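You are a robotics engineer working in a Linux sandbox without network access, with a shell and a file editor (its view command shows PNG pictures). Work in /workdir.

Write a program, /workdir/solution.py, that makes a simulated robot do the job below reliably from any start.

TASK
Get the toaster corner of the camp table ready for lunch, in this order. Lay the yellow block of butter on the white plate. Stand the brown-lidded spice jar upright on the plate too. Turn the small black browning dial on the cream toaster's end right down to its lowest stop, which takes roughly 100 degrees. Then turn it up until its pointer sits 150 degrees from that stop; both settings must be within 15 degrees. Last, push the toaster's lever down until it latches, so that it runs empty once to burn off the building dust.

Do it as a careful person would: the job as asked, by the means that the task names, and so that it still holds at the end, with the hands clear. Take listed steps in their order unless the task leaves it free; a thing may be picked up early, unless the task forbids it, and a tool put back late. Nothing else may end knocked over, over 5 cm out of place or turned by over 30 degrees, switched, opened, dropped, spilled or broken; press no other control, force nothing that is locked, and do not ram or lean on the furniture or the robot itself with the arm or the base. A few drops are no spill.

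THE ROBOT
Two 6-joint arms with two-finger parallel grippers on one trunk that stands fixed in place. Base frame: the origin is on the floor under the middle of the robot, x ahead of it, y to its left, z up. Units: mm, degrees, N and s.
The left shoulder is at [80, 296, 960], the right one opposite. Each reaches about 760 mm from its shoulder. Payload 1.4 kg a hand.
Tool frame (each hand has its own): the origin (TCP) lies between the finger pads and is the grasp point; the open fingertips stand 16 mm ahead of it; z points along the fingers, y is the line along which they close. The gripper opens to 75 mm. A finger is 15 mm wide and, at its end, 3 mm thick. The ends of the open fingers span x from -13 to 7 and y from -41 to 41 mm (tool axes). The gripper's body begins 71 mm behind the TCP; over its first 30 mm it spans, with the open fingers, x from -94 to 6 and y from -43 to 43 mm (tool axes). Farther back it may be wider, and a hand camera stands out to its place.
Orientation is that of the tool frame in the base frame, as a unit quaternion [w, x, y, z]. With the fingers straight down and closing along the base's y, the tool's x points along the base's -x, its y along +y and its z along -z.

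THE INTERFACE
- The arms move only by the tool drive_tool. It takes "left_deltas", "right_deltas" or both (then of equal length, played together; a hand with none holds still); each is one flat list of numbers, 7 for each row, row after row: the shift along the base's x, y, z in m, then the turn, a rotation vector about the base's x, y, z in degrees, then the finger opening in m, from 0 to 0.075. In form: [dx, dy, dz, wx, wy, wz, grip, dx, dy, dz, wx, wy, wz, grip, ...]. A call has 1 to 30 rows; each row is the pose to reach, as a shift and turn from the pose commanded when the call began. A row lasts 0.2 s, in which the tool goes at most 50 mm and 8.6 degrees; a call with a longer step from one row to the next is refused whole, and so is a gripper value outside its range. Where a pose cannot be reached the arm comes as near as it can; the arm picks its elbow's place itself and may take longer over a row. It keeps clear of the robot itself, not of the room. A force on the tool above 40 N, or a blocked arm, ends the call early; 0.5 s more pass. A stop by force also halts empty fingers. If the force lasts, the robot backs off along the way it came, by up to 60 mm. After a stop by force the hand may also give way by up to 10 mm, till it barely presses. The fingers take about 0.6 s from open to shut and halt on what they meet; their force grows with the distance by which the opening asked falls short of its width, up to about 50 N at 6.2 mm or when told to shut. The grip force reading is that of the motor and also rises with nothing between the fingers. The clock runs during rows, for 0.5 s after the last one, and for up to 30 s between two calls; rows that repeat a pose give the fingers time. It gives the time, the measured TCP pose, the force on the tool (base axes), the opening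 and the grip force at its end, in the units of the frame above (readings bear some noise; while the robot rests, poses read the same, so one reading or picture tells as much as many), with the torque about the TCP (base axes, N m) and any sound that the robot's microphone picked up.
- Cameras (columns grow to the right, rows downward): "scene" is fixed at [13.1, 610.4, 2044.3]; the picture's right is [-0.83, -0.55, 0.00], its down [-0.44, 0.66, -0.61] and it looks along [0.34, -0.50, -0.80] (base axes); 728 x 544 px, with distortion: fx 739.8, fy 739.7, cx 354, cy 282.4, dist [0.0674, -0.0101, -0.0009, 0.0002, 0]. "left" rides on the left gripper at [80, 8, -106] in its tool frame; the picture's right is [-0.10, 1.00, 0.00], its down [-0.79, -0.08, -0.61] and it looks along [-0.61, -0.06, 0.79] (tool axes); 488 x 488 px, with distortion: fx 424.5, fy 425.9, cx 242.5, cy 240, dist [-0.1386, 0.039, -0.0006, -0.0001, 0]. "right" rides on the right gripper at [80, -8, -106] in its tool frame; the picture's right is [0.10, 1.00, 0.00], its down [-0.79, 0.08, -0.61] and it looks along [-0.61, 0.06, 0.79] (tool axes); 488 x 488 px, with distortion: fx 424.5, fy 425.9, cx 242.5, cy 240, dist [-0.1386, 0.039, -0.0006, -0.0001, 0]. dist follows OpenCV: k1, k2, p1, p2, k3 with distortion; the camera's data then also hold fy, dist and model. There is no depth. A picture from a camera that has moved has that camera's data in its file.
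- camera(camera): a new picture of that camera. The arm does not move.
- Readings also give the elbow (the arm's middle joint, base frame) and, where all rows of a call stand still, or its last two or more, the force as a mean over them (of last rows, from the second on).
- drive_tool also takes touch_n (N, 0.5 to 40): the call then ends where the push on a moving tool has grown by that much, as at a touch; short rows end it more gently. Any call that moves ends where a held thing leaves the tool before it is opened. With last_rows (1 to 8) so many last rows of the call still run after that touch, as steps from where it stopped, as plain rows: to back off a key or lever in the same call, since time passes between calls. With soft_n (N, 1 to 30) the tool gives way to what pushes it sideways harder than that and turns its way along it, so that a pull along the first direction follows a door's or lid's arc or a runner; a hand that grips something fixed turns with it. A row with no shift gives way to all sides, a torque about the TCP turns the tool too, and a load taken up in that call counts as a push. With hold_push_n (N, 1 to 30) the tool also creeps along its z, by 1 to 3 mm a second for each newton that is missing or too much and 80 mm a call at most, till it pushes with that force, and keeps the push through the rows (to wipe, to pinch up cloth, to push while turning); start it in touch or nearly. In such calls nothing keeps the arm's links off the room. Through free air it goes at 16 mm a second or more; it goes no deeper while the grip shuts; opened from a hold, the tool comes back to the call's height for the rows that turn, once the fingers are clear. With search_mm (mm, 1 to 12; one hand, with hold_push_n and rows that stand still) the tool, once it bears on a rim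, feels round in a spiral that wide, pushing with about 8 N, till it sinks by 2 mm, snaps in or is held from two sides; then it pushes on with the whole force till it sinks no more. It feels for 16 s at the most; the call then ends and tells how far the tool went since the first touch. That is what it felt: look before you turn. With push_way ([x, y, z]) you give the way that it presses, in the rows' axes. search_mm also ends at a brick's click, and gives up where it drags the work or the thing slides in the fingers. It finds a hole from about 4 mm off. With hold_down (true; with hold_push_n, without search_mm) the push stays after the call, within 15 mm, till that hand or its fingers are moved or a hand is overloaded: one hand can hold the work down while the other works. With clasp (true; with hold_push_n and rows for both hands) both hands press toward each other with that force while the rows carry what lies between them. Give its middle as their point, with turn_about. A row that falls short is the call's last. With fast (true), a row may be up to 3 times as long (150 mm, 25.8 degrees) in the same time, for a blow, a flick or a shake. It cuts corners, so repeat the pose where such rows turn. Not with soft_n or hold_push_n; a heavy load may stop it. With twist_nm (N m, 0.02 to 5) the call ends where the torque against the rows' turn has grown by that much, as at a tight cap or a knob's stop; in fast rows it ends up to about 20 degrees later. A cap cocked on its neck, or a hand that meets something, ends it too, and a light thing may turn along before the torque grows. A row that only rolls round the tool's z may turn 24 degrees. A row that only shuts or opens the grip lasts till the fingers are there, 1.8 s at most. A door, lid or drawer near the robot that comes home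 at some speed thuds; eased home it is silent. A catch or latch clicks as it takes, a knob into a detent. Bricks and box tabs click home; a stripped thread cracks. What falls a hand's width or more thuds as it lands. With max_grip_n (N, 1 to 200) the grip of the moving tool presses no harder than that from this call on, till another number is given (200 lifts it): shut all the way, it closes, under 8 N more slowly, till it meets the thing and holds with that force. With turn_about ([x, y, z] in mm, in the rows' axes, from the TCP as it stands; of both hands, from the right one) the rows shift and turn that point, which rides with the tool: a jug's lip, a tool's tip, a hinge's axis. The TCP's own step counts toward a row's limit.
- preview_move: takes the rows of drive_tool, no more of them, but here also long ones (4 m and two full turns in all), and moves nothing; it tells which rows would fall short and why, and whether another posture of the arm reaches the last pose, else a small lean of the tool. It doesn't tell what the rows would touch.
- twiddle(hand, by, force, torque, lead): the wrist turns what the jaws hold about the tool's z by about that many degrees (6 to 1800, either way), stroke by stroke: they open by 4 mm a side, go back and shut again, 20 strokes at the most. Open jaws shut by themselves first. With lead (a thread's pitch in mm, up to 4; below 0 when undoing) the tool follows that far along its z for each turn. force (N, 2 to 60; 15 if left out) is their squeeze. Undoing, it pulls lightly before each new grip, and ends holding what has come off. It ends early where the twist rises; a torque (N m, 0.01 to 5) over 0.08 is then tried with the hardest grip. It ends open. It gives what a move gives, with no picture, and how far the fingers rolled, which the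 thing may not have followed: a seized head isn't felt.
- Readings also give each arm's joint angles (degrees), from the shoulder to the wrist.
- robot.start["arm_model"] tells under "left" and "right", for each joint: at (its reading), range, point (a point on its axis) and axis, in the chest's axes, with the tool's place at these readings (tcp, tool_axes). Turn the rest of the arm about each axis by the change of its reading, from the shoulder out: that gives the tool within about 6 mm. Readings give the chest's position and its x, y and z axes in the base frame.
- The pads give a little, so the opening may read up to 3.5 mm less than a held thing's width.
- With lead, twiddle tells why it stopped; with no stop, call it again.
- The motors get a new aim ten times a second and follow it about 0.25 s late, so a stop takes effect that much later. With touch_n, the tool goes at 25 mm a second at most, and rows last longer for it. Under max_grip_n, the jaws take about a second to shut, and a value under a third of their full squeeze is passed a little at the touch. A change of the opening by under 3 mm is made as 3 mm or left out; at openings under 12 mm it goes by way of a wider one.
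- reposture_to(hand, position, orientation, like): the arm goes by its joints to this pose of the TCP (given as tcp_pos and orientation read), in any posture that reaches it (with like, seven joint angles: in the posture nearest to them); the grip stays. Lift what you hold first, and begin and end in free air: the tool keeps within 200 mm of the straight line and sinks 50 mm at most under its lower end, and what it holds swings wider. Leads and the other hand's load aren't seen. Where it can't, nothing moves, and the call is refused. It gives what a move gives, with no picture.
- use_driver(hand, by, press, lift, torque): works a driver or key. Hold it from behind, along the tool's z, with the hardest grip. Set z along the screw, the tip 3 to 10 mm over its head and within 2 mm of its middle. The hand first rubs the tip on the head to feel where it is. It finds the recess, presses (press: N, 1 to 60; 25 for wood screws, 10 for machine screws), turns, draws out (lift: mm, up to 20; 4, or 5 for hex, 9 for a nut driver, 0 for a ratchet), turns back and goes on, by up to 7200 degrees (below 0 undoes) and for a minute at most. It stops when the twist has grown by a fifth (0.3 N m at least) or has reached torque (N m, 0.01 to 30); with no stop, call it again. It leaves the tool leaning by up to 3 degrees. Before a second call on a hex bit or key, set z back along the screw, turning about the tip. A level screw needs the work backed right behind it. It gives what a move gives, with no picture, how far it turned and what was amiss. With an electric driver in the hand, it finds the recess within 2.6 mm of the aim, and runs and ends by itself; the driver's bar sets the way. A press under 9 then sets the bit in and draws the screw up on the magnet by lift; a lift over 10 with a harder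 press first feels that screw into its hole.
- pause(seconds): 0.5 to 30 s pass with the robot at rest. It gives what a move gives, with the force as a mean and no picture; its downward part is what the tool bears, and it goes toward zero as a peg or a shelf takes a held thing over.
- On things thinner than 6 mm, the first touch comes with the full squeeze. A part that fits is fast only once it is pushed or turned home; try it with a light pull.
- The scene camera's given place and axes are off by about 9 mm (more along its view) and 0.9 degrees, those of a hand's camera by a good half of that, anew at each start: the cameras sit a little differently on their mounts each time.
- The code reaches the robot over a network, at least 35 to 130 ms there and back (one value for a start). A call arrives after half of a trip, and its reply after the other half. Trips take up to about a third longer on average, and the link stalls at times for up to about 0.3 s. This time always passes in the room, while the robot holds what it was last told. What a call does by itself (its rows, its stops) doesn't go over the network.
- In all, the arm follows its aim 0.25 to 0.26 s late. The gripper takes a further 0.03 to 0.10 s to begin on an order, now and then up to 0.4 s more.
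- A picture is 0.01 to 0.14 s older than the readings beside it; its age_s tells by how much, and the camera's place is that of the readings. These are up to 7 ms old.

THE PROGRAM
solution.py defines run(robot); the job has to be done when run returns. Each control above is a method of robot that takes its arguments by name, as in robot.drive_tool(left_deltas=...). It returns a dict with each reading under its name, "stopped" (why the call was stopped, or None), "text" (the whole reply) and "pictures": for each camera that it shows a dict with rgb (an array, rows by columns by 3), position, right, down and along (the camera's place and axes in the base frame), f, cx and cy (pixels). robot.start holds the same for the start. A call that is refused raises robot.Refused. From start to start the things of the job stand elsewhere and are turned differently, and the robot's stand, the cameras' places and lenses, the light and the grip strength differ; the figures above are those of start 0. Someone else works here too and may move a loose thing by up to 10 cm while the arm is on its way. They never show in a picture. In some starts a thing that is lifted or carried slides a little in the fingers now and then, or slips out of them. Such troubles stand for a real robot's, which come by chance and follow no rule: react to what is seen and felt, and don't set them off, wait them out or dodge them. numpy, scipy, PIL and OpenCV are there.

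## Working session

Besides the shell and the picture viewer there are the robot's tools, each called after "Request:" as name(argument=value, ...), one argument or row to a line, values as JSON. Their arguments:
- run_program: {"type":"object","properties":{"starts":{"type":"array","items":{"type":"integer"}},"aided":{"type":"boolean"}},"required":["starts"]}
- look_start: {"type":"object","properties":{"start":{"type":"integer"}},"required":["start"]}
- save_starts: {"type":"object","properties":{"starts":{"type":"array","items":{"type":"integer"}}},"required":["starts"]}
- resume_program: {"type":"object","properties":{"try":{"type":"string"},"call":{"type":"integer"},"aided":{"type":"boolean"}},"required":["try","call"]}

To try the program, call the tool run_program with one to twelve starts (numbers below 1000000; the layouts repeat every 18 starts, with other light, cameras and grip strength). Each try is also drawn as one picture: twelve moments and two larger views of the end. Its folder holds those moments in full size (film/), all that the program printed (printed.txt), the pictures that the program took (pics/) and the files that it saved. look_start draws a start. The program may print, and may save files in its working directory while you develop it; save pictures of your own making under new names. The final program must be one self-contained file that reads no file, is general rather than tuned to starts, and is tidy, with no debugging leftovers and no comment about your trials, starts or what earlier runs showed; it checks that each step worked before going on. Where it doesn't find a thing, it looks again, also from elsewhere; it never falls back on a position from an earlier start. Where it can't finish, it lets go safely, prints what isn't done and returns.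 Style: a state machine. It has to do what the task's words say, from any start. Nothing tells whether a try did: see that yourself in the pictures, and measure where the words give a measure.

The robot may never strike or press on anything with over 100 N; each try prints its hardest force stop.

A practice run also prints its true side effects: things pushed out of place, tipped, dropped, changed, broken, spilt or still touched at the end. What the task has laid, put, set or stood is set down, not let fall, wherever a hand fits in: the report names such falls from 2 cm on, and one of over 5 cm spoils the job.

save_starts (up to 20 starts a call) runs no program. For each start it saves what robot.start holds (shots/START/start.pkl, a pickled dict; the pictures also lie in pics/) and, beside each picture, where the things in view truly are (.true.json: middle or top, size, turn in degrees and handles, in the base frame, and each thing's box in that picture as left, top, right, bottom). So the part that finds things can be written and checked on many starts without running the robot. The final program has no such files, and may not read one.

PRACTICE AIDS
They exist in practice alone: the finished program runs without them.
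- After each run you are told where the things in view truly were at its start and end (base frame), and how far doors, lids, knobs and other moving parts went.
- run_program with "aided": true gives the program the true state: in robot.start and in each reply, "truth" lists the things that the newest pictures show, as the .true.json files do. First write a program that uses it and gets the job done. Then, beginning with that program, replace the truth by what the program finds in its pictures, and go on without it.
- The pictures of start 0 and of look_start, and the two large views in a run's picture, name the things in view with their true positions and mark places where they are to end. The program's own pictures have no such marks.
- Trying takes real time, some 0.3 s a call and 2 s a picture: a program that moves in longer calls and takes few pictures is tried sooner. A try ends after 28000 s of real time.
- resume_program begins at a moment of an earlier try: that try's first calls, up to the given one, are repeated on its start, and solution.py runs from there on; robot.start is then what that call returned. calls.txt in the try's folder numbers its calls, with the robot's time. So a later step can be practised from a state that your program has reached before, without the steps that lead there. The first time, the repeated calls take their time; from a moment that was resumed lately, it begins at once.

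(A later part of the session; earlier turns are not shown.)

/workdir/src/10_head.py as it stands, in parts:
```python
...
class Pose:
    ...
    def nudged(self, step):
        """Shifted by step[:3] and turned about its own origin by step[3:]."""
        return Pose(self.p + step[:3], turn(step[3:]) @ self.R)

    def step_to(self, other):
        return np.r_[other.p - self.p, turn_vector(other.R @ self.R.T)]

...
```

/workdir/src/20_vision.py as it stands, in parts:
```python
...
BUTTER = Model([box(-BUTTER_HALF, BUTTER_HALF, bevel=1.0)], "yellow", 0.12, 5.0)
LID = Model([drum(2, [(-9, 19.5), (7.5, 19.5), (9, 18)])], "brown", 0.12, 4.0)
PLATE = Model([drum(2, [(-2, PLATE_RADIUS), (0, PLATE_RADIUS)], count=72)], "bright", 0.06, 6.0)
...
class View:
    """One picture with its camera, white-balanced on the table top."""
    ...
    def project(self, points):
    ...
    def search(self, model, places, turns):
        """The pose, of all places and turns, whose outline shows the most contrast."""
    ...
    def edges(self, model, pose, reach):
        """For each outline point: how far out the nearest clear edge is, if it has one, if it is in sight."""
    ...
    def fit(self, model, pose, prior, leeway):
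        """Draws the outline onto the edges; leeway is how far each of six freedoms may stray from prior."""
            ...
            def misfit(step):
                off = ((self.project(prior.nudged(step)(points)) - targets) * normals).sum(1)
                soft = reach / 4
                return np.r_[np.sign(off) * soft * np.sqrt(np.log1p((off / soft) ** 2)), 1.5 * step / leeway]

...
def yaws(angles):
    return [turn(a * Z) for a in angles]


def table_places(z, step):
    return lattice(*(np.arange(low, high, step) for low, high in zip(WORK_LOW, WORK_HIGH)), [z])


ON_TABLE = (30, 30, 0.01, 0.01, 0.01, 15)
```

View /workdir/dev/v.png

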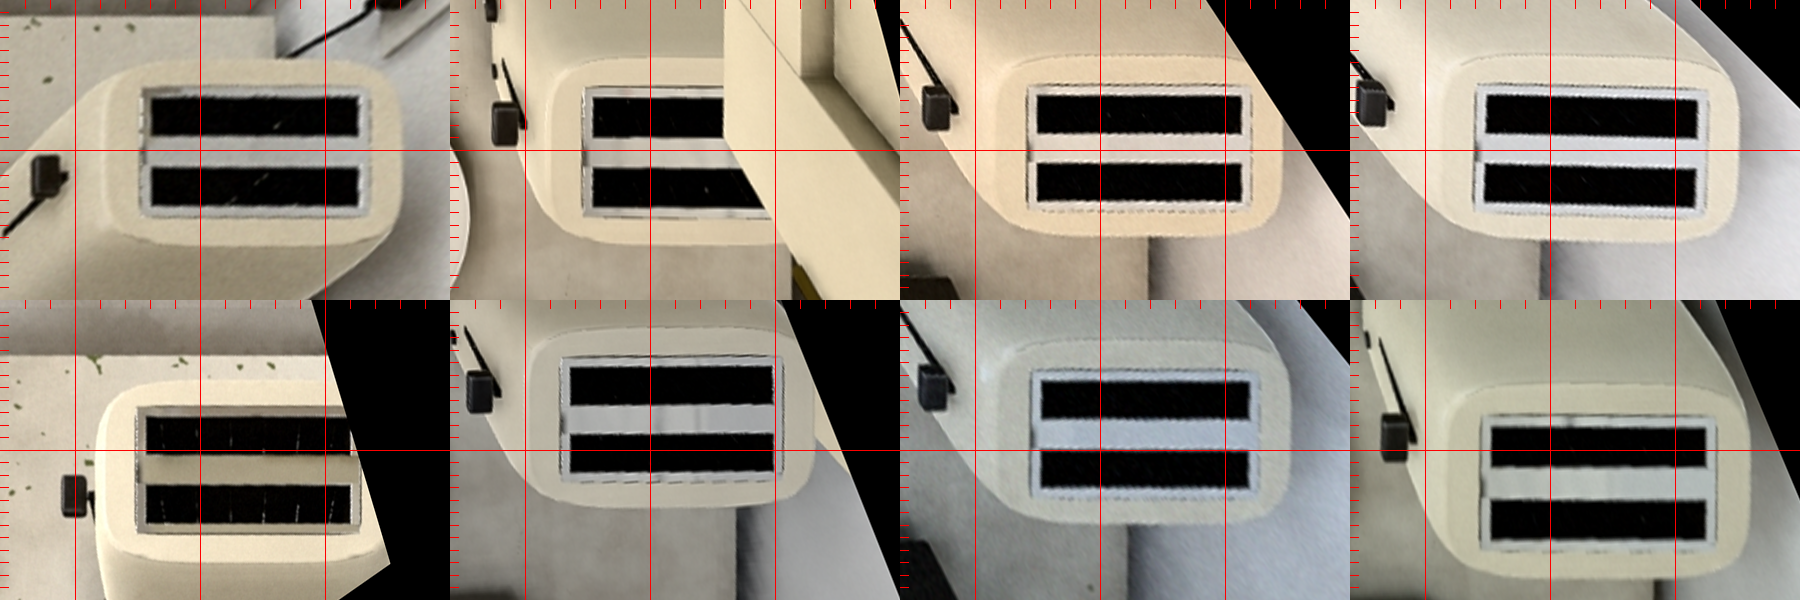

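```bash
cd /workdir; ls; ls src dev; cat src/10_head.py src/20_vision.py
```

```text
dev
pics
runs
shots
solution.py
src
start0
dev:
ba.py
e1.py
e2.py
e3.py
handshape.py
kin.py
kin0.py
kin_lib.py
lib.py
m0.png
m1.png
m2.png
mont.py
slots.py
summ.py
t_finger.py
t_scene.py
v.png
v2.png
vis.py

src:
10_head.py
20_vision.py
"""Gets the toaster corner ready: butter and spice jar onto the plate, dial set, lever latched.

The scene camera tells roughly where things are. The hand cameras, calibrated on their own
fingertips, guide the last stretch of each move. Units are mm and degrees, in the base frame.
"""
from dataclasses import dataclass, field, replace
from functools import cached_property
from itertools import product

import cv2
import numpy as np
from scipy.optimize import least_squares
from scipy.spatial.transform import Rotation

# ---------------------------------------------------------------------------- geometry

X, Y, Z = np.eye(3)
norm = np.linalg.norm


def turn(vector):
    """The rotation matrix of a rotation vector in degrees."""
    return Rotation.from_rotvec(np.asarray(vector, float), degrees=True).as_matrix()


def turn_vector(matrix):
    return Rotation.from_matrix(matrix).as_rotvec(degrees=True)


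def wrap(angle, period=360.0):
    return (angle + period / 2) % period - period / 2


def bearing(vector):
    return np.degrees(np.arctan2(vector[1], vector[0]))


def along(angle):
    """The level unit vector with this bearing."""
    return np.array([np.cos(np.radians(angle)), np.sin(np.radians(angle)), 0.0])


@dataclass(frozen=True, eq=False)
class Pose:
    p: np.ndarray
    R: np.ndarray = field(default_factory=lambda: np.eye(3))

    def __call__(self, points):
        return np.asarray(points) @ self.R.T + self.p

    def __mul__(self, other):
        return Pose(self(other.p), self.R @ other.R)

    def inverse(self):
        return Pose(-self.p @ self.R, self.R.T)

    def shifted(self, shift):
        return Pose(self.p + shift, self.R)

    def nudged(self, step):
        """Shifted by step[:3] and turned about its own origin by step[3:]."""
        return Pose(self.p + step[:3], turn(step[3:]) @ self.R)

    def step_to(self, other):
        return np.r_[other.p - self.p, turn_vector(other.R @ self.R.T)]

    @property
    def yaw(self):
        return bearing(self.R[:, 0])


def standing(x, y, z, yaw=0.0):
    return Pose(np.array([x, y, z], float), turn(yaw * Z))


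def box(low, high, bevel=0.0):
    """The corners of a box, with its edges bevelled."""
    low, high = np.array(low, float), np.array(high, float)
    insets = bevel * (1 - np.eye(3)) if bevel else [np.zeros(3)]
    return np.array([c for d in insets for c in product(*zip(low + d, high - d))])


def drum(axis, rings, centre=(0, 0, 0), count=28):
    """Points on a round body about a coordinate axis; rings are (place on the axis, radius)."""
    a = np.arange(count) * 2 * np.pi / count
    points = np.vstack([np.c_[np.full(count, h), r * np.cos(a), r * np.sin(a)] for h, r in rings])
    return np.roll(points, axis, axis=1) + centre


# ---------------------------------------------------------------------------- the things

TABLE_Z = 880.0
WORK_LOW, WORK_HIGH = (300.0, -340.0), (760.0, 340.0)     # where loose things are looked for
BUTTER_HALF = np.array([50.0, 27.5, 18.0])
JAR_RADIUS, JAR_HEIGHT, LID_HEIGHT = 21.5, 103.0, 18.0
PLATE_RADIUS, PLATE_HEIGHT, WELL_RADIUS, WELL_HEIGHT = 134.0, 25.0, 75.0, 9.0
# The toaster's frame: origin at the foot of the dial, x into the case, z up.
DIAL_Z, DIAL_DEPTH = TABLE_Z + 38.0, 10.3
LEVER_LOW, LEVER_HIGH = np.array([-27.3, 13.5, 114.4]), np.array([-5.0, 46.5, 124.0])
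LEVER_TRAVEL = 76.0


@dataclass(frozen=True, eq=False)
class Model:
    """Convex parts that stand out from their surroundings in one of a View's colour maps."""
    parts: list
    colour: str
    contrast: float     # a clear edge has at least this step in the colour map
    margin: float       # how far inside and outside the outline the coarse search looks


DIAL_PARTS = [drum(0, [(-DIAL_DEPTH, 10.2), (1 - DIAL_DEPTH, 11.2), (0, 11.5)]),
              drum(0, [(-3.7, 5.6), (-3, 6.3), (0, 6.3)], (0, 60, 0)),
              box((-1.1, 26.5, 34.3), (-1, 33.5, 112))]
LEVER_PART = box(LEVER_LOW, LEVER_HIGH, bevel=1.8)
SLOT_PARTS = [box((52, y, 151.9), (218, y + 31, 152)) for y in (-13, 42)]

BUTTER = Model([box(-BUTTER_HALF, BUTTER_HALF, bevel=1.0)], "yellow", 0.12, 5.0)
LID = Model([drum(2, [(-9, 19.5), (7.5, 19.5), (9, 18)])], "brown", 0.12, 4.0)
PLATE = Model([drum(2, [(-2, PLATE_RADIUS), (0, PLATE_RADIUS)], count=72)], "bright", 0.06, 6.0)
TOASTER_TOP = Model(SLOT_PARTS + [LEVER_PART], "dark", 0.3, 5.0)
TOASTER_END = Model(DIAL_PARTS + [LEVER_PART], "dark", 0.3, 3.0)
CONTROLS = Model(DIAL_PARTS, "dark", 0.3, 3.0)
LEVER = Model([LEVER_PART], "dark", 0.3, 3.0)

FINGERTIP = [(7, 0, 16), (7, 2.6, 16), (-1, 0, 16), (-1, 2.6, 16), (7, 0, -6), (7, 8, -6), (-16, 0, -6)]
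FINGER = [(7, 0, 16), (7, 3, 16), (-2, 0, 16), (-97, 0, -49), (-97, 0, -62), (7, 0, -62), (7, 26, -62)]


def finger_pair(points, opening):
    """Both fingers in the tool frame, from points given as (x, distance from the pad's face, z)."""
    return [(np.array(points, float) + opening / 2 * Y) * [1, side, 1] for side in (1, -1)]


# ---------------------------------------------------------------------------- seeing

def sample(image, pixels):
    """The image's values at sub-pixel places; nan outside it."""
    grid = np.asarray(pixels, np.float32)
    values = cv2.remap(image, grid.reshape(-1, grid.shape[-2], 2), None, cv2.INTER_LINEAR,
                       borderMode=cv2.BORDER_CONSTANT, borderValue=np.nan)
    return values.reshape(grid.shape[:-1])


def lattice(*ranges):
    """All points of a grid, from one list of values for each axis."""
    return np.stack(np.meshgrid(*ranges, indexing="ij"), -1).reshape(-1, len(ranges)).astype(float)


def span(reach, step):
    return np.arange(-(reach // step), reach // step + 1) * step


class View:
    """One picture with its camera, white-balanced on the table top."""

    def __init__(self, picture, correction=None):
        u, _, vt = np.linalg.svd(np.c_[picture["right"], picture["down"], picture["along"]])
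        self.camera = Pose(np.array(picture["position"], float), u @ vt)
        if correction is not None:
            self.camera = correction * self.camera
        self.focal = np.array([picture["f"], picture.get("fy", picture["f"])])
        self.centre = np.array([picture["cx"], picture["cy"]])
        self.lens = picture.get("dist", np.zeros(5))
        rgb = cv2.GaussianBlur(np.asarray(picture["rgb"], np.float32), (0, 0), 0.7)
        self.rgb = rgb / self._table_colour(rgb)
        self.hidden = np.zeros(rgb.shape[:2], np.uint8)

    def project(self, points):
        q = (points - self.camera.p) @ self.camera.R
        depth = np.maximum(q[..., 2], 1.0)
        x, y = q[..., 0] / depth, q[..., 1] / depth
        r2 = np.minimum(x * x + y * y, 1.5)
        k1, k2, p1, p2, k3 = self.lens
        gain = 1 + r2 * (k1 + r2 * (k2 + r2 * k3))
        return np.stack([x * gain + 2 * p1 * x * y + p2 * (r2 + 2 * x * x),
                         y * gain + 2 * p2 * x * y + p1 * (r2 + 2 * y * y)], -1) * self.focal + self.centre

    def _table_colour(self, rgb):
        spots = self.project(lattice(np.arange(380, 900, 6), np.arange(-270, 270, 6), [TABLE_Z]))
        spots = spots[((spots > 0) & (spots < np.array(rgb.shape[1::-1]) - 1)).all(1)].astype(int)
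        colours = rgb[spots[:, 1], spots[:, 0]]
        for candidates in (colours, rgb[::4, ::4].reshape(-1, 3)):
            pale = candidates[(candidates.min(1) > 0.62 * candidates.max(1)) & (candidates.mean(1) > 90)]
            if len(pale) > 300:
                level = pale.mean(1, keepdims=True)
                return np.median(pale / level, axis=0) * np.median(level)
        return np.full(3, 170, np.float32)

    def hide(self, bodies):
        """Leaves what lies behind these convex bodies out of all fits."""
        for points in bodies:
            hull = cv2.convexHull(self.project(points).astype(np.int32))
            cv2.fillConvexPoly(self.hidden, hull, 1)
            cv2.polylines(self.hidden, [hull], True, 1, 5)

    def _masked(self, image):
        return np.where(self.hidden, np.nan, image).astype(np.float32)

    @cached_property
    def bright(self):
        return self._masked(self.rgb.mean(2))

    @cached_property
    def dark(self):
        return -self.bright

    @cached_property
    def yellow(self):
        r, g, b = cv2.split(self.rgb)
        return self._masked((g - b - abs(r - g)) / (np.maximum(r, g) + 0.15))

    @cached_property
    def brown(self):
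        r, g, _ = cv2.split(self.rgb)
        return self._masked((r - g) / (r + 0.15))

    def outline(self, model, pose, spacing):
        """Points along the model's silhouette, in its own frame, and their outward normals in the picture."""
        points, tangents = [], []
        for part in model.parts:
            pixels = self.project(pose(part))
            first = cv2.convexHull(pixels.astype(np.float32), returnPoints=False)[:, 0]
            second = np.roll(first, -1)
            marks = np.r_[0, np.cumsum(norm(pixels[second] - pixels[first], axis=1) + 1e-6)]
            count = int(np.clip(marks[-1] / spacing, 16, 600 / spacing))
            places = np.interp((np.arange(count) + 0.5) * marks[-1] / count, marks, np.arange(len(marks)))
            side = places.astype(int)
            tangents.append(part[second[side]] - part[first[side]])
            points.append(part[first[side]] + tangents[-1] * (places - side)[:, None])
        points, tangents = np.vstack(points), np.vstack(tangents)
        run = self.project(pose(points + 0.01 * tangents)) - self.project(pose(points))
        return points, run[:, ::-1] * [1, -1] / (norm(run, axis=1, keepdims=True) + 1e-9)

    def search(self, model, places, turns):
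        """The pose, of all places and turns, whose outline shows the most contrast."""
        image = getattr(self, model.colour)
        if model.colour in ("yellow", "brown") and len(places) > 3000:
            places = places[sample(image, self.project(places)[None])[0] > model.contrast]
        best, best_score = None, 0.0
        for R in turns if len(places) else []:
            middle = Pose(np.median(places, axis=0), R)
            points, normals = self.outline(model, middle, 8.0)
            outward = model.margin * normals @ self.camera.R.T[:2]
            inside, outside = (sample(image, self.project(places[:, None] + points @ R.T + way * outward))
                               for way in (-1, 1))
            scores = np.nan_to_num(np.clip((inside - outside) / model.contrast, -1, 1.3)).mean(1)
            if scores.max() > best_score:
                best, best_score = Pose(places[scores.argmax()], R), scores.max()
        return best

    def edges(self, model, pose, reach):
        """For each outline point: how far out the nearest clear edge is, if it has one, if it is in sight."""
        points, normals = self.outline(model, pose, 3.0)
        pixels = self.project(pose(points))
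        offsets = span(reach + 2, 0.5)
        profiles = sample(getattr(self, model.colour), pixels[:, None] + normals[:, None] * offsets[:, None])
        steps = np.nan_to_num(profiles[:, :-6] - profiles[:, 6:])
        offsets = offsets[3:-3]
        peak = 1 + (steps * (1 - 0.5 * (offsets / reach) ** 2))[:, 1:-1].argmax(1)
        before, at, after = (steps[np.arange(len(points)), peak + k] for k in (-1, 0, 1))
        found = (at > 0.4 * model.contrast) & (at >= before) & (at >= after)
        distance = offsets[peak] + 0.25 * (before - after) / np.minimum(before - 2 * at + after, -1e-6)
        visible = np.isfinite(profiles).all(1)
        return points, pixels + normals * distance[:, None], normals, distance, found & visible, visible

    def fit(self, model, pose, prior, leeway):
        """Draws the outline onto the edges; leeway is how far each of six freedoms may stray from prior."""
        scale = self.focal[0] / norm(pose.p - self.camera.p)
        for reach in np.round(np.linspace(max(1.5 * model.margin * scale, 4), 2.5, 5)):
            points, targets, normals, _, found, _ = self.edges(model, pose, reach)
            if found.sum() < 8:
                return None
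            points, targets, normals = points[found], targets[found], normals[found]

            def misfit(step):
                off = ((self.project(prior.nudged(step)(points)) - targets) * normals).sum(1)
                soft = reach / 4
                return np.r_[np.sign(off) * soft * np.sqrt(np.log1p((off / soft) ** 2)), 1.5 * step / leeway]

            pose = prior.nudged(least_squares(misfit, prior.step_to(pose), method="lm", max_nfev=60).x)
        return pose

    def locate(self, model, places, turns, leeway, least=0.55, in_sight=0.3):
        """The model's pose, or None unless enough of its outline is in sight and lies on edges."""
        rough = self.search(model, places, turns)
        pose = rough and self.fit(model, rough, rough, np.array(leeway, float))
        if pose is None:
            return None
        *_, distance, found, visible = self.edges(model, pose, 3.0)
        matched = (found & (abs(distance) < 1.5)).sum()
        self.quality = matched / max(visible.sum(), 1), visible.mean()
        return pose if matched >= least * visible.sum() and visible.mean() >= in_sight else None


def yaws(angles):
    return [turn(a * Z) for a in angles]


def table_places(z, step):
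    return lattice(*(np.arange(low, high, step) for low, high in zip(WORK_LOW, WORK_HIGH)), [z])


ON_TABLE = (30, 30, 0.01, 0.01, 0.01, 15)
```

```bash
cd /workdir; cat dev/t_scene.py dev/t_finger.py dev/kin_lib.py dev/lib.py dev/mont.py
```

```text
import sys,pickle,json,time
exec(open('src/10_head.py').read()+open('src/20_vision.py').read())
np.set_printoptions(precision=1,suppress=True,linewidth=200)
for s in map(int,sys.argv[1:]):
    d=pickle.load(open(f'shots/{s}/start.pkl','rb')); t0=time.time(); v=View(d['pictures']['scene'])
    T={t['name']:t for t in json.load(open(f'shots/{s}/pics/000_scene.true.json'))['things']}
    out=[]
    for n,m,pl,ys,tr in [('butter',BUTTER,table_places(898,5),range(0,180,10),T['butter']['centre']),('lid',LID,table_places(974,4),[0],T['lid']['centre']),('plate',PLATE,table_places(905,6),[0],T['dinner plate']['centre']),
        ('toaster',TOASTER_TOP,lattice(np.arange(520,820,5),np.arange(-200,150,5),[918]),[-6,0,6],np.array(T['toaster lever']['handles'][0])+[14,-30,0])]:
        v.quality=(0,0); p=v.locate(m,pl,yaws(ys),ON_TABLE)
        out.append(f"{n} {None if p is None else (p.p-tr)[:2]} q{v.quality[0]:.2f}/{v.quality[1]:.2f}"+(f" y{wrap(p.yaw-T['butter']['yaw'],180):.0f}" if p and n=='butter' else f" y{p.yaw:.1f}" if p and n=='toaster' else ''))
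    print(s,' | '.join(out),round(time.time()-t0,1))
import sys,pickle,json,time
exec(open('src/10_head.py').read()+open('src/20_vision.py').read())
np.set_printoptions(precision=2,suppress=True,linewidth=200)
def pose(r,h):
    w,x,y,z=r[h+'_orientation']; return Pose(np.array(r[h+'_tcp_pos'],float),Rotation.from_quat([x,y,z,w]).as_matrix())
data=[]
for s in map(int,sys.argv[1:]):
    d=pickle.load(open(f'shots/{s}/start.pkl','rb'))
    for h in ['left','right']:
        v=View(d['pictures'][h]); v.camera=pose(d,h).inverse()*v.camera; data.append((s,h,v,d[h+'_opening']))
def tip(d): return [(7,0,16),(7,d[0],16),(d[1],0,16),(d[1],d[0],16),(d[4],0,-6),(d[4],d[2],-6),(d[3],0,-6)]
dd=np.array([2.6,-1,8,-16,7.]); lee=np.array([4,4,4,.4,.4,.4])
for it in range(3):
    obs=[]
    for s,h,v,g in data:
        m=Model(finger_pair(tip(dd),g),'dark',.25,1.5)
        pl=lattice(span(14,1),span(14,1),span(9,3))@v.camera.R.T
        r=v.search(m,pl,[np.eye(3)]); p=r and v.fit(m,r,Pose(np.zeros(3)),lee)
        if p is None: continue
        pts,tg,n,dist,f,vis=v.edges(m,p,3); q=(f&(abs(dist)<1.5)).mean()
        if it==2: print(s,h,Pose(np.zeros(3)).step_to(p),round(q,2))
        if q>.55: obs.append((v,g,Pose(np.zeros(3)).step_to(p),tg[f],n[f],pts[f],h))
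    def sd(v,g,st,tg,d):
        P=Pose(np.zeros(3)).nudged(st); o=[]
        for part in finger_pair(tip(d),g):
            H=cv2.convexHull(v.project(P(part)).astype(np.float32),returnPoints=False)[:,0]; a=v.project(P(part))[H]; b=np.roll(a,-1,0); n=(b-a)[:,::-1]*[1,-1]; n/=norm(n,axis=1,keepdims=True)
            o.append(((tg[:,None]-a)*n).sum(2).max(1))
        return np.min(o,0)
    def res(z): return np.concatenate([np.r_[sd(v,g,st,tg,z[:5]),st/lee*.3] for (v,g,_,tg,*_),st in zip(obs,z[5:].reshape(-1,6))])
    import scipy.sparse as sp
    S=sp.hstack([np.ones((sum(len(o[3])+6 for o in obs),5)),sp.block_diag([np.ones((len(o[3])+6,6)) for o in obs])])
    r=least_squares(res,np.r_[dd,np.concatenate([o[2] for o in obs])],jac_sparsity=S,loss='soft_l1',f_scale=.4,max_nfev=25); dd=r.x[:5]; E=r.x[5:].reshape(-1,6)
    print(len(obs),dd,np.median(abs(r.fun)),'mean',E.mean(0),'sd',E.std(0))
ims=[]
for (v,g,_,tg,*_),st in list(zip(obs,E))[:3]:
    im=cv2.resize(np.clip(v.rgb[140:300,80:420,::-1]*200,0,255).astype('uint8'),None,fx=4,fy=4,interpolation=cv2.INTER_CUBIC); P=Pose(np.zeros(3)).nudged(st)
    for u in v.project(P(v.outline(Model(finger_pair(tip(dd),g),'dark',.25,1.5),P,2.)[0])): cv2.circle(im,tuple(int(c) for c in (u-[80,140])*4+2),1,(0,0,255),-1)
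    ims.append(im)
cv2.imwrite('dev/v.png',np.vstack(ims[:2]))
import numpy as np
from scipy.spatial.transform import Rotation as Rot
SIDE={'right':1.0,'left':-1.0}
LIM=np.array([[-148,173],[-88,118],[2,175],[-88,88],[2,178],[-118,118]],float)
def base(h): return np.array([60.0,-300.0*SIDE[h],960.0])
def fk(h,q,links=False):
    s=SIDE[h]; q=np.radians(q); psi=s*q[0]
    rad=np.array([np.cos(psi),np.sin(psi),0]); n=np.array([-rad[1],rad[0],0])
    d=lambda a: rad*np.cos(a)-np.array([0,0,np.sin(a)])
    a1=q[1]-np.pi/2; a2=a1+q[2]-np.radians(13.76); a3=a1+q[2]+q[3]
    sh=base(h)+20*rad; el=sh+264*d(a1); wr=el+252.2*d(a2); W=wr+74*d(a3)
    b=-s*(q[4]-np.pi/2); z=d(a3)*np.cos(b)+n*np.sin(b); u=np.cross(n,d(a3))
    x=u*np.cos(s*q[5])+np.cross(z,u)*np.sin(s*q[5])
    p=W+166.3*z+44*x; R=np.column_stack([x,np.cross(z,x),z])
    return (p,R,(sh,el,wr,W,u)) if links else (p,R)
def ik(h,p,R):
    s=SIDE[h]; x,z=R[:,0],R[:,2]
    W=p-166.3*z-44*x-base(h); psi=np.arctan2(W[1],W[0])
    rad=np.array([np.cos(psi),np.sin(psi),0]); n=np.array([-rad[1],rad[0],0])
    b=np.arcsin(z@n); a3=np.arctan2(-z[2],z@rad)
    d=rad*np.cos(a3)-np.array([0,0,np.sin(a3)]); u=np.cross(n,d)
    roll=np.arctan2(x@np.cross(z,u),x@u)
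    r=W@rad-20-74*np.cos(a3); v=-W[2]-74*np.sin(a3); L=np.hypot(r,v)
    c=(L*L-264**2-252.2**2)/(2*264*252.2)
    if abs(c)>1: return None,516.2-L
    e=np.arccos(c); a1=np.arctan2(v,r)-np.arctan2(252.2*np.sin(e),264+252.2*c)
    q3=e+np.radians(13.76)
    q=np.degrees([s*psi,a1+np.pi/2,q3,a3-a1-q3,np.pi/2-s*b,s*roll])
    if (q<LIM[:,0]).any() or (q>LIM[:,1]).any(): return None,516.2-L
    return q,516.2-L
def hand(yaw,pitch,roll=0):
    """tool z heading yaw, pitch below level; roll about base-horizontal heading"""
    R0=np.array([[0,0,1],[0,1,0],[-1,0,0]],float)
    return (Rot.from_euler('ZY',[yaw,pitch],degrees=True).as_matrix()@R0)@Rot.from_euler('z',roll,degrees=True).as_matrix()
def cone(alpha,theta):
    return Rot.from_euler('x',theta,degrees=True).as_matrix()@hand(0,alpha)
import pickle, cv2
def pose(r,h):
    w,x,y,z=r[h+'_orientation']; return np.array(r[h+'_tcp_pos'],float),Rot.from_quat([x,y,z,w]).as_matrix()
class B:
    def __init__(s,robot):
        s.robot=robot; s.r=robot.start; s.grip={'left':.075,'right':.075}; s.log=[]
    def go(s,h,p,R,grip=None,step=35,dstep=7,hold=0,**kw):
        p0,R0=pose(s.r,h); dp=np.array(p,float)-p0; w=Rot.from_matrix(R@R0.T).as_rotvec(degrees=True)
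        if grip is not None: s.grip[h]=grip
        n=max(1,int(np.ceil(max(np.linalg.norm(dp)/step,np.linalg.norm(w)/dstep))))
        rows=[]
        for i in list(range(1,n+1))+[n]*hold: rows+=[*(dp*i/n/1000),*(w*i/n),s.grip[h]]
        s.r=s.robot.drive_tool(**{h+'_deltas':[float(v) for v in rows]},**kw)
        p1,R1=pose(s.r,h)
        print('go',h,np.round(p),'err',np.round(p1-p,1),np.round(Rot.from_matrix(R1@R.T).as_rotvec(degrees=True),1),'F',s.r[h+'_wrist_force'],'T',s.r[h+'_ft_torque'],'open',s.r[h+'_opening'],s.r[h+'_finger_force'],'stop',s.r['stopped'],'t',s.r['time'],list(s.r.get('pictures',{})))
        return s.r
    def shot(s,cam,tag=''):
        r=s.robot.camera(camera=cam); s.log.append(dict(tag=tag,cam=cam,pic=r['pictures'][cam],r={k:v for k,v in r.items() if k!='pictures'},last={k:v for k,v in s.r.items() if k!='pictures'})); return r
    def save(s): pickle.dump(s.log,open('log.pkl','wb'))
import sys, cv2, numpy as np
out=sys.argv[1]; cols=int(sys.argv[2]); sc=float(sys.argv[3]); fs=sys.argv[4:]
ims=[cv2.imread(f) for f in fs]
ims=[cv2.resize(i,None,fx=sc,fy=sc,interpolation=cv2.INTER_AREA if sc<1 else cv2.INTER_CUBIC) for i in ims]
H=max(i.shape[0] for i in ims);W=max(i.shape[1] for i in ims)
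rows=(len(ims)+cols-1)//cols
M=np.zeros((rows*H,cols*W,3),np.uint8)
for k,(i,f) in enumerate(zip(ims,fs)):
    r,c=divmod(k,cols); M[r*H:r*H+i.shape[0],c*W:c*W+i.shape[1]]=i
    cv2.putText(M,f[-32:],(c*W+3,r*H+12),0,0.4,(0,0,255),1)
cv2.imwrite(out,M)
```

```bash
cd /workdir; python3 - <<'E'
s=open('src/20_vision.py').read()
old=s[s.index("            def misfit(step):"):s.index("        return pose\n\n    def locate")]
new='''            def misfit(step):
                return ((self.project(prior.nudged(step)(points)) - targets) * normals).sum(1)

            step = prior.step_to(pose)
            for _ in range(3):
                off = misfit(step)
                slope = np.column_stack([(misfit(step + 0.01 * d) - off) / 0.01 for d in np.eye(6)])
                weighted = slope.T / (1 + (3 * off / reach) ** 2)
                stiffness = (1.5 / leeway) ** 2
                step = step - np.linalg.solve(weighted @ slope + np.diag(stiffness), weighted @ off + stiffness * step)
            pose = prior.nudged(step)
'''
s=s.replace(old,new)
open('src/20_vision.py','w').write(s)
E
python3 dev/t_scene.py $(seq 0 17)
```

```text
0 butter [6.3 1.3] q0.66/1.00 y-0 | lid [6.7 0.1] q0.86/1.00 | plate None q0.27/1.00 | toaster [8.4 1. ] q0.71/1.00 y-0.0 0.3
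1 butter [-17.6 -32. ] q0.67/1.00 y-1 | lid None q0.35/1.00 | plate None q0.45/1.00 | toaster [-18.8 -33.4] q0.71/1.00 y-1.0 0.3
2 butter None q0.38/1.00 | lid [-11.2 -11.6] q0.69/1.00 | plate [-15.8 -12. ] q0.61/0.66 | toaster [-13.9  -5.9] q0.74/1.00 y1.0 0.3
3 butter [1.5 2.6] q0.83/1.00 y0 | lid [ 2.7 -0.6] q0.63/1.00 | plate [0.6 2.4] q0.79/1.00 | toaster None q0.52/1.00 0.3
4 butter None q0.35/1.00 | lid None q0.50/1.00 | plate None q0.16/1.00 | toaster [-2.9 -1.5] q0.76/1.00 y-0.0 0.4
5 butter [10.5 11.7] q0.62/1.00 y-0 | lid [8.8 8.9] q0.72/1.00 | plate None q0.52/0.72 | toaster [13.   6.9] q0.78/0.90 y-0.5 0.4
6 butter [ 5.9 14.4] q0.78/1.00 y1 | lid [ 5.4 14.8] q0.69/1.00 | plate None q0.53/1.00 | toaster [11.1 19.7] q0.79/1.00 y0.6 0.3
7 butter None q0.50/1.00 | lid [-1.1 -5.3] q0.80/1.00 | plate [-6.3 -9.1] q0.69/1.00 | toaster [-0.1 -2.9] q0.83/1.00 y1.5 0.3
8 butter None q0.45/1.00 | lid None q0.00/0.00 | plate None q0.51/0.67 | toaster [11.4 15.5] q0.78/0.95 y0.1 0.4
9 butter None q0.47/1.00 | lid None q0.00/0.00 | plate None q0.00/0.00 | toaster [-16.2 -24.1] q0.72/1.00 y-0.3 0.3
10 butter [21.3 -5.2] q0.75/1.00 y-2 | lid [22.2 -8.1] q0.81/1.00 | plate None q0.40/1.00 | toaster [26.7 -5.8] q0.82/1.00 y-0.4 0.3
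11 butter None q0.52/1.00 | lid [ 8.5 19.5] q0.68/1.00 | plate [ 6.6 17.1] q0.79/0.88 | toaster [ 6.6 18.1] q0.81/1.00 y0.3 0.4
12 butter [-16.4  -3.5] q0.65/1.00 y1 | lid None q0.00/0.00 | plate [-20.4  -1.6] q0.87/1.00 | toaster [-16.3   0.7] q0.85/1.00 y0.8 0.3
13 butter [ 5.  -8.4] q0.85/1.00 y1 | lid [ 6.  -8.9] q0.86/1.00 | plate None q0.42/1.00 | toaster [11.2 -8.3] q0.83/1.00 y-0.1 0.2
14 butter None q0.51/1.00 | lid [  0.8 -12. ] q0.58/1.00 | plate [  1.5 -17. ] q0.82/1.00 | toaster [  0.9 -13.3] q0.83/1.00 y0.3 0.3
15 butter None q0.27/1.00 | lid None q0.00/0.00 | plate None q0.31/1.00 | toaster [-19.5 -26.6] q0.57/1.00 y-1.0 0.2
16 butter None q0.36/1.00 | lid None q0.00/0.00 | plate [ 35.7 -10.3] q0.72/1.00 | toaster [ 26.  -14.5] q0.81/0.92 y-1.0 0.4
17 butter [-7.5 18.6] q0.56/1.00 y1 | lid [-8.5 15.9] q0.78/1.00 | plate None q0.36/1.00 | toaster [ 0.7 25.1] q0.60/1.00 y0.4 0.3
```

```bash
cd /workdir; cat > dev/t_over.py <<'E'
import sys,pickle,json,time
exec(open('src/10_head.py').read()+open('src/20_vision.py').read())
ims=[]
for s in map(int,sys.argv[1:]):
    d=pickle.load(open(f'shots/{s}/start.pkl','rb')); v=View(d['pictures']['scene'])
    T={t['name']:t for t in json.load(open(f'shots/{s}/pics/000_scene.true.json'))['things']}
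    c=v.project(np.array([T['butter']['centre'],T['lid']['centre'],T['dinner plate']['centre']],float)).mean(0).astype(int)
    x0,y0=max(c[0]-130,0),max(c[1]-100,0); K=3
    crop=lambda im: cv2.resize(np.pad(im,((0,300),(0,300),(0,0)))[y0:y0+200,x0:x0+260],None,fx=K,fy=K,interpolation=cv2.INTER_CUBIC)
    im=crop(np.ascontiguousarray(d['pictures']['scene']['rgb'][...,::-1]))
    for n,m,pl,ys in [('butter',BUTTER,table_places(898,5),range(0,180,10)),('lid',LID,table_places(974,4),[0]),('plate',PLATE,table_places(905,6),[0])]:
        p=v.search(m,pl,yaws(ys)); p=p and v.fit(m,p,p,np.array(ON_TABLE))
        if p is None: continue
        pts,tg,nn,dist,f,vis=v.edges(m,p,3.)
        for u,ok in zip(v.project(p(pts)),f&(abs(dist)<1.5)): cv2.circle(im,tuple(int(c) for c in (u-[x0,y0])*K+1),1,(0,200,0) if ok else (0,0,255),-1)
    mp=crop(np.clip(np.dstack([v.bright*150,v.yellow*500,v.brown*500]),0,255).astype('uint8'))
    ims.append(np.hstack([im,mp]))
cv2.imwrite('dev/v.png',np.vstack(ims))
E
python3 dev/t_over.py 4 9 15
```

```text
(no output)
```

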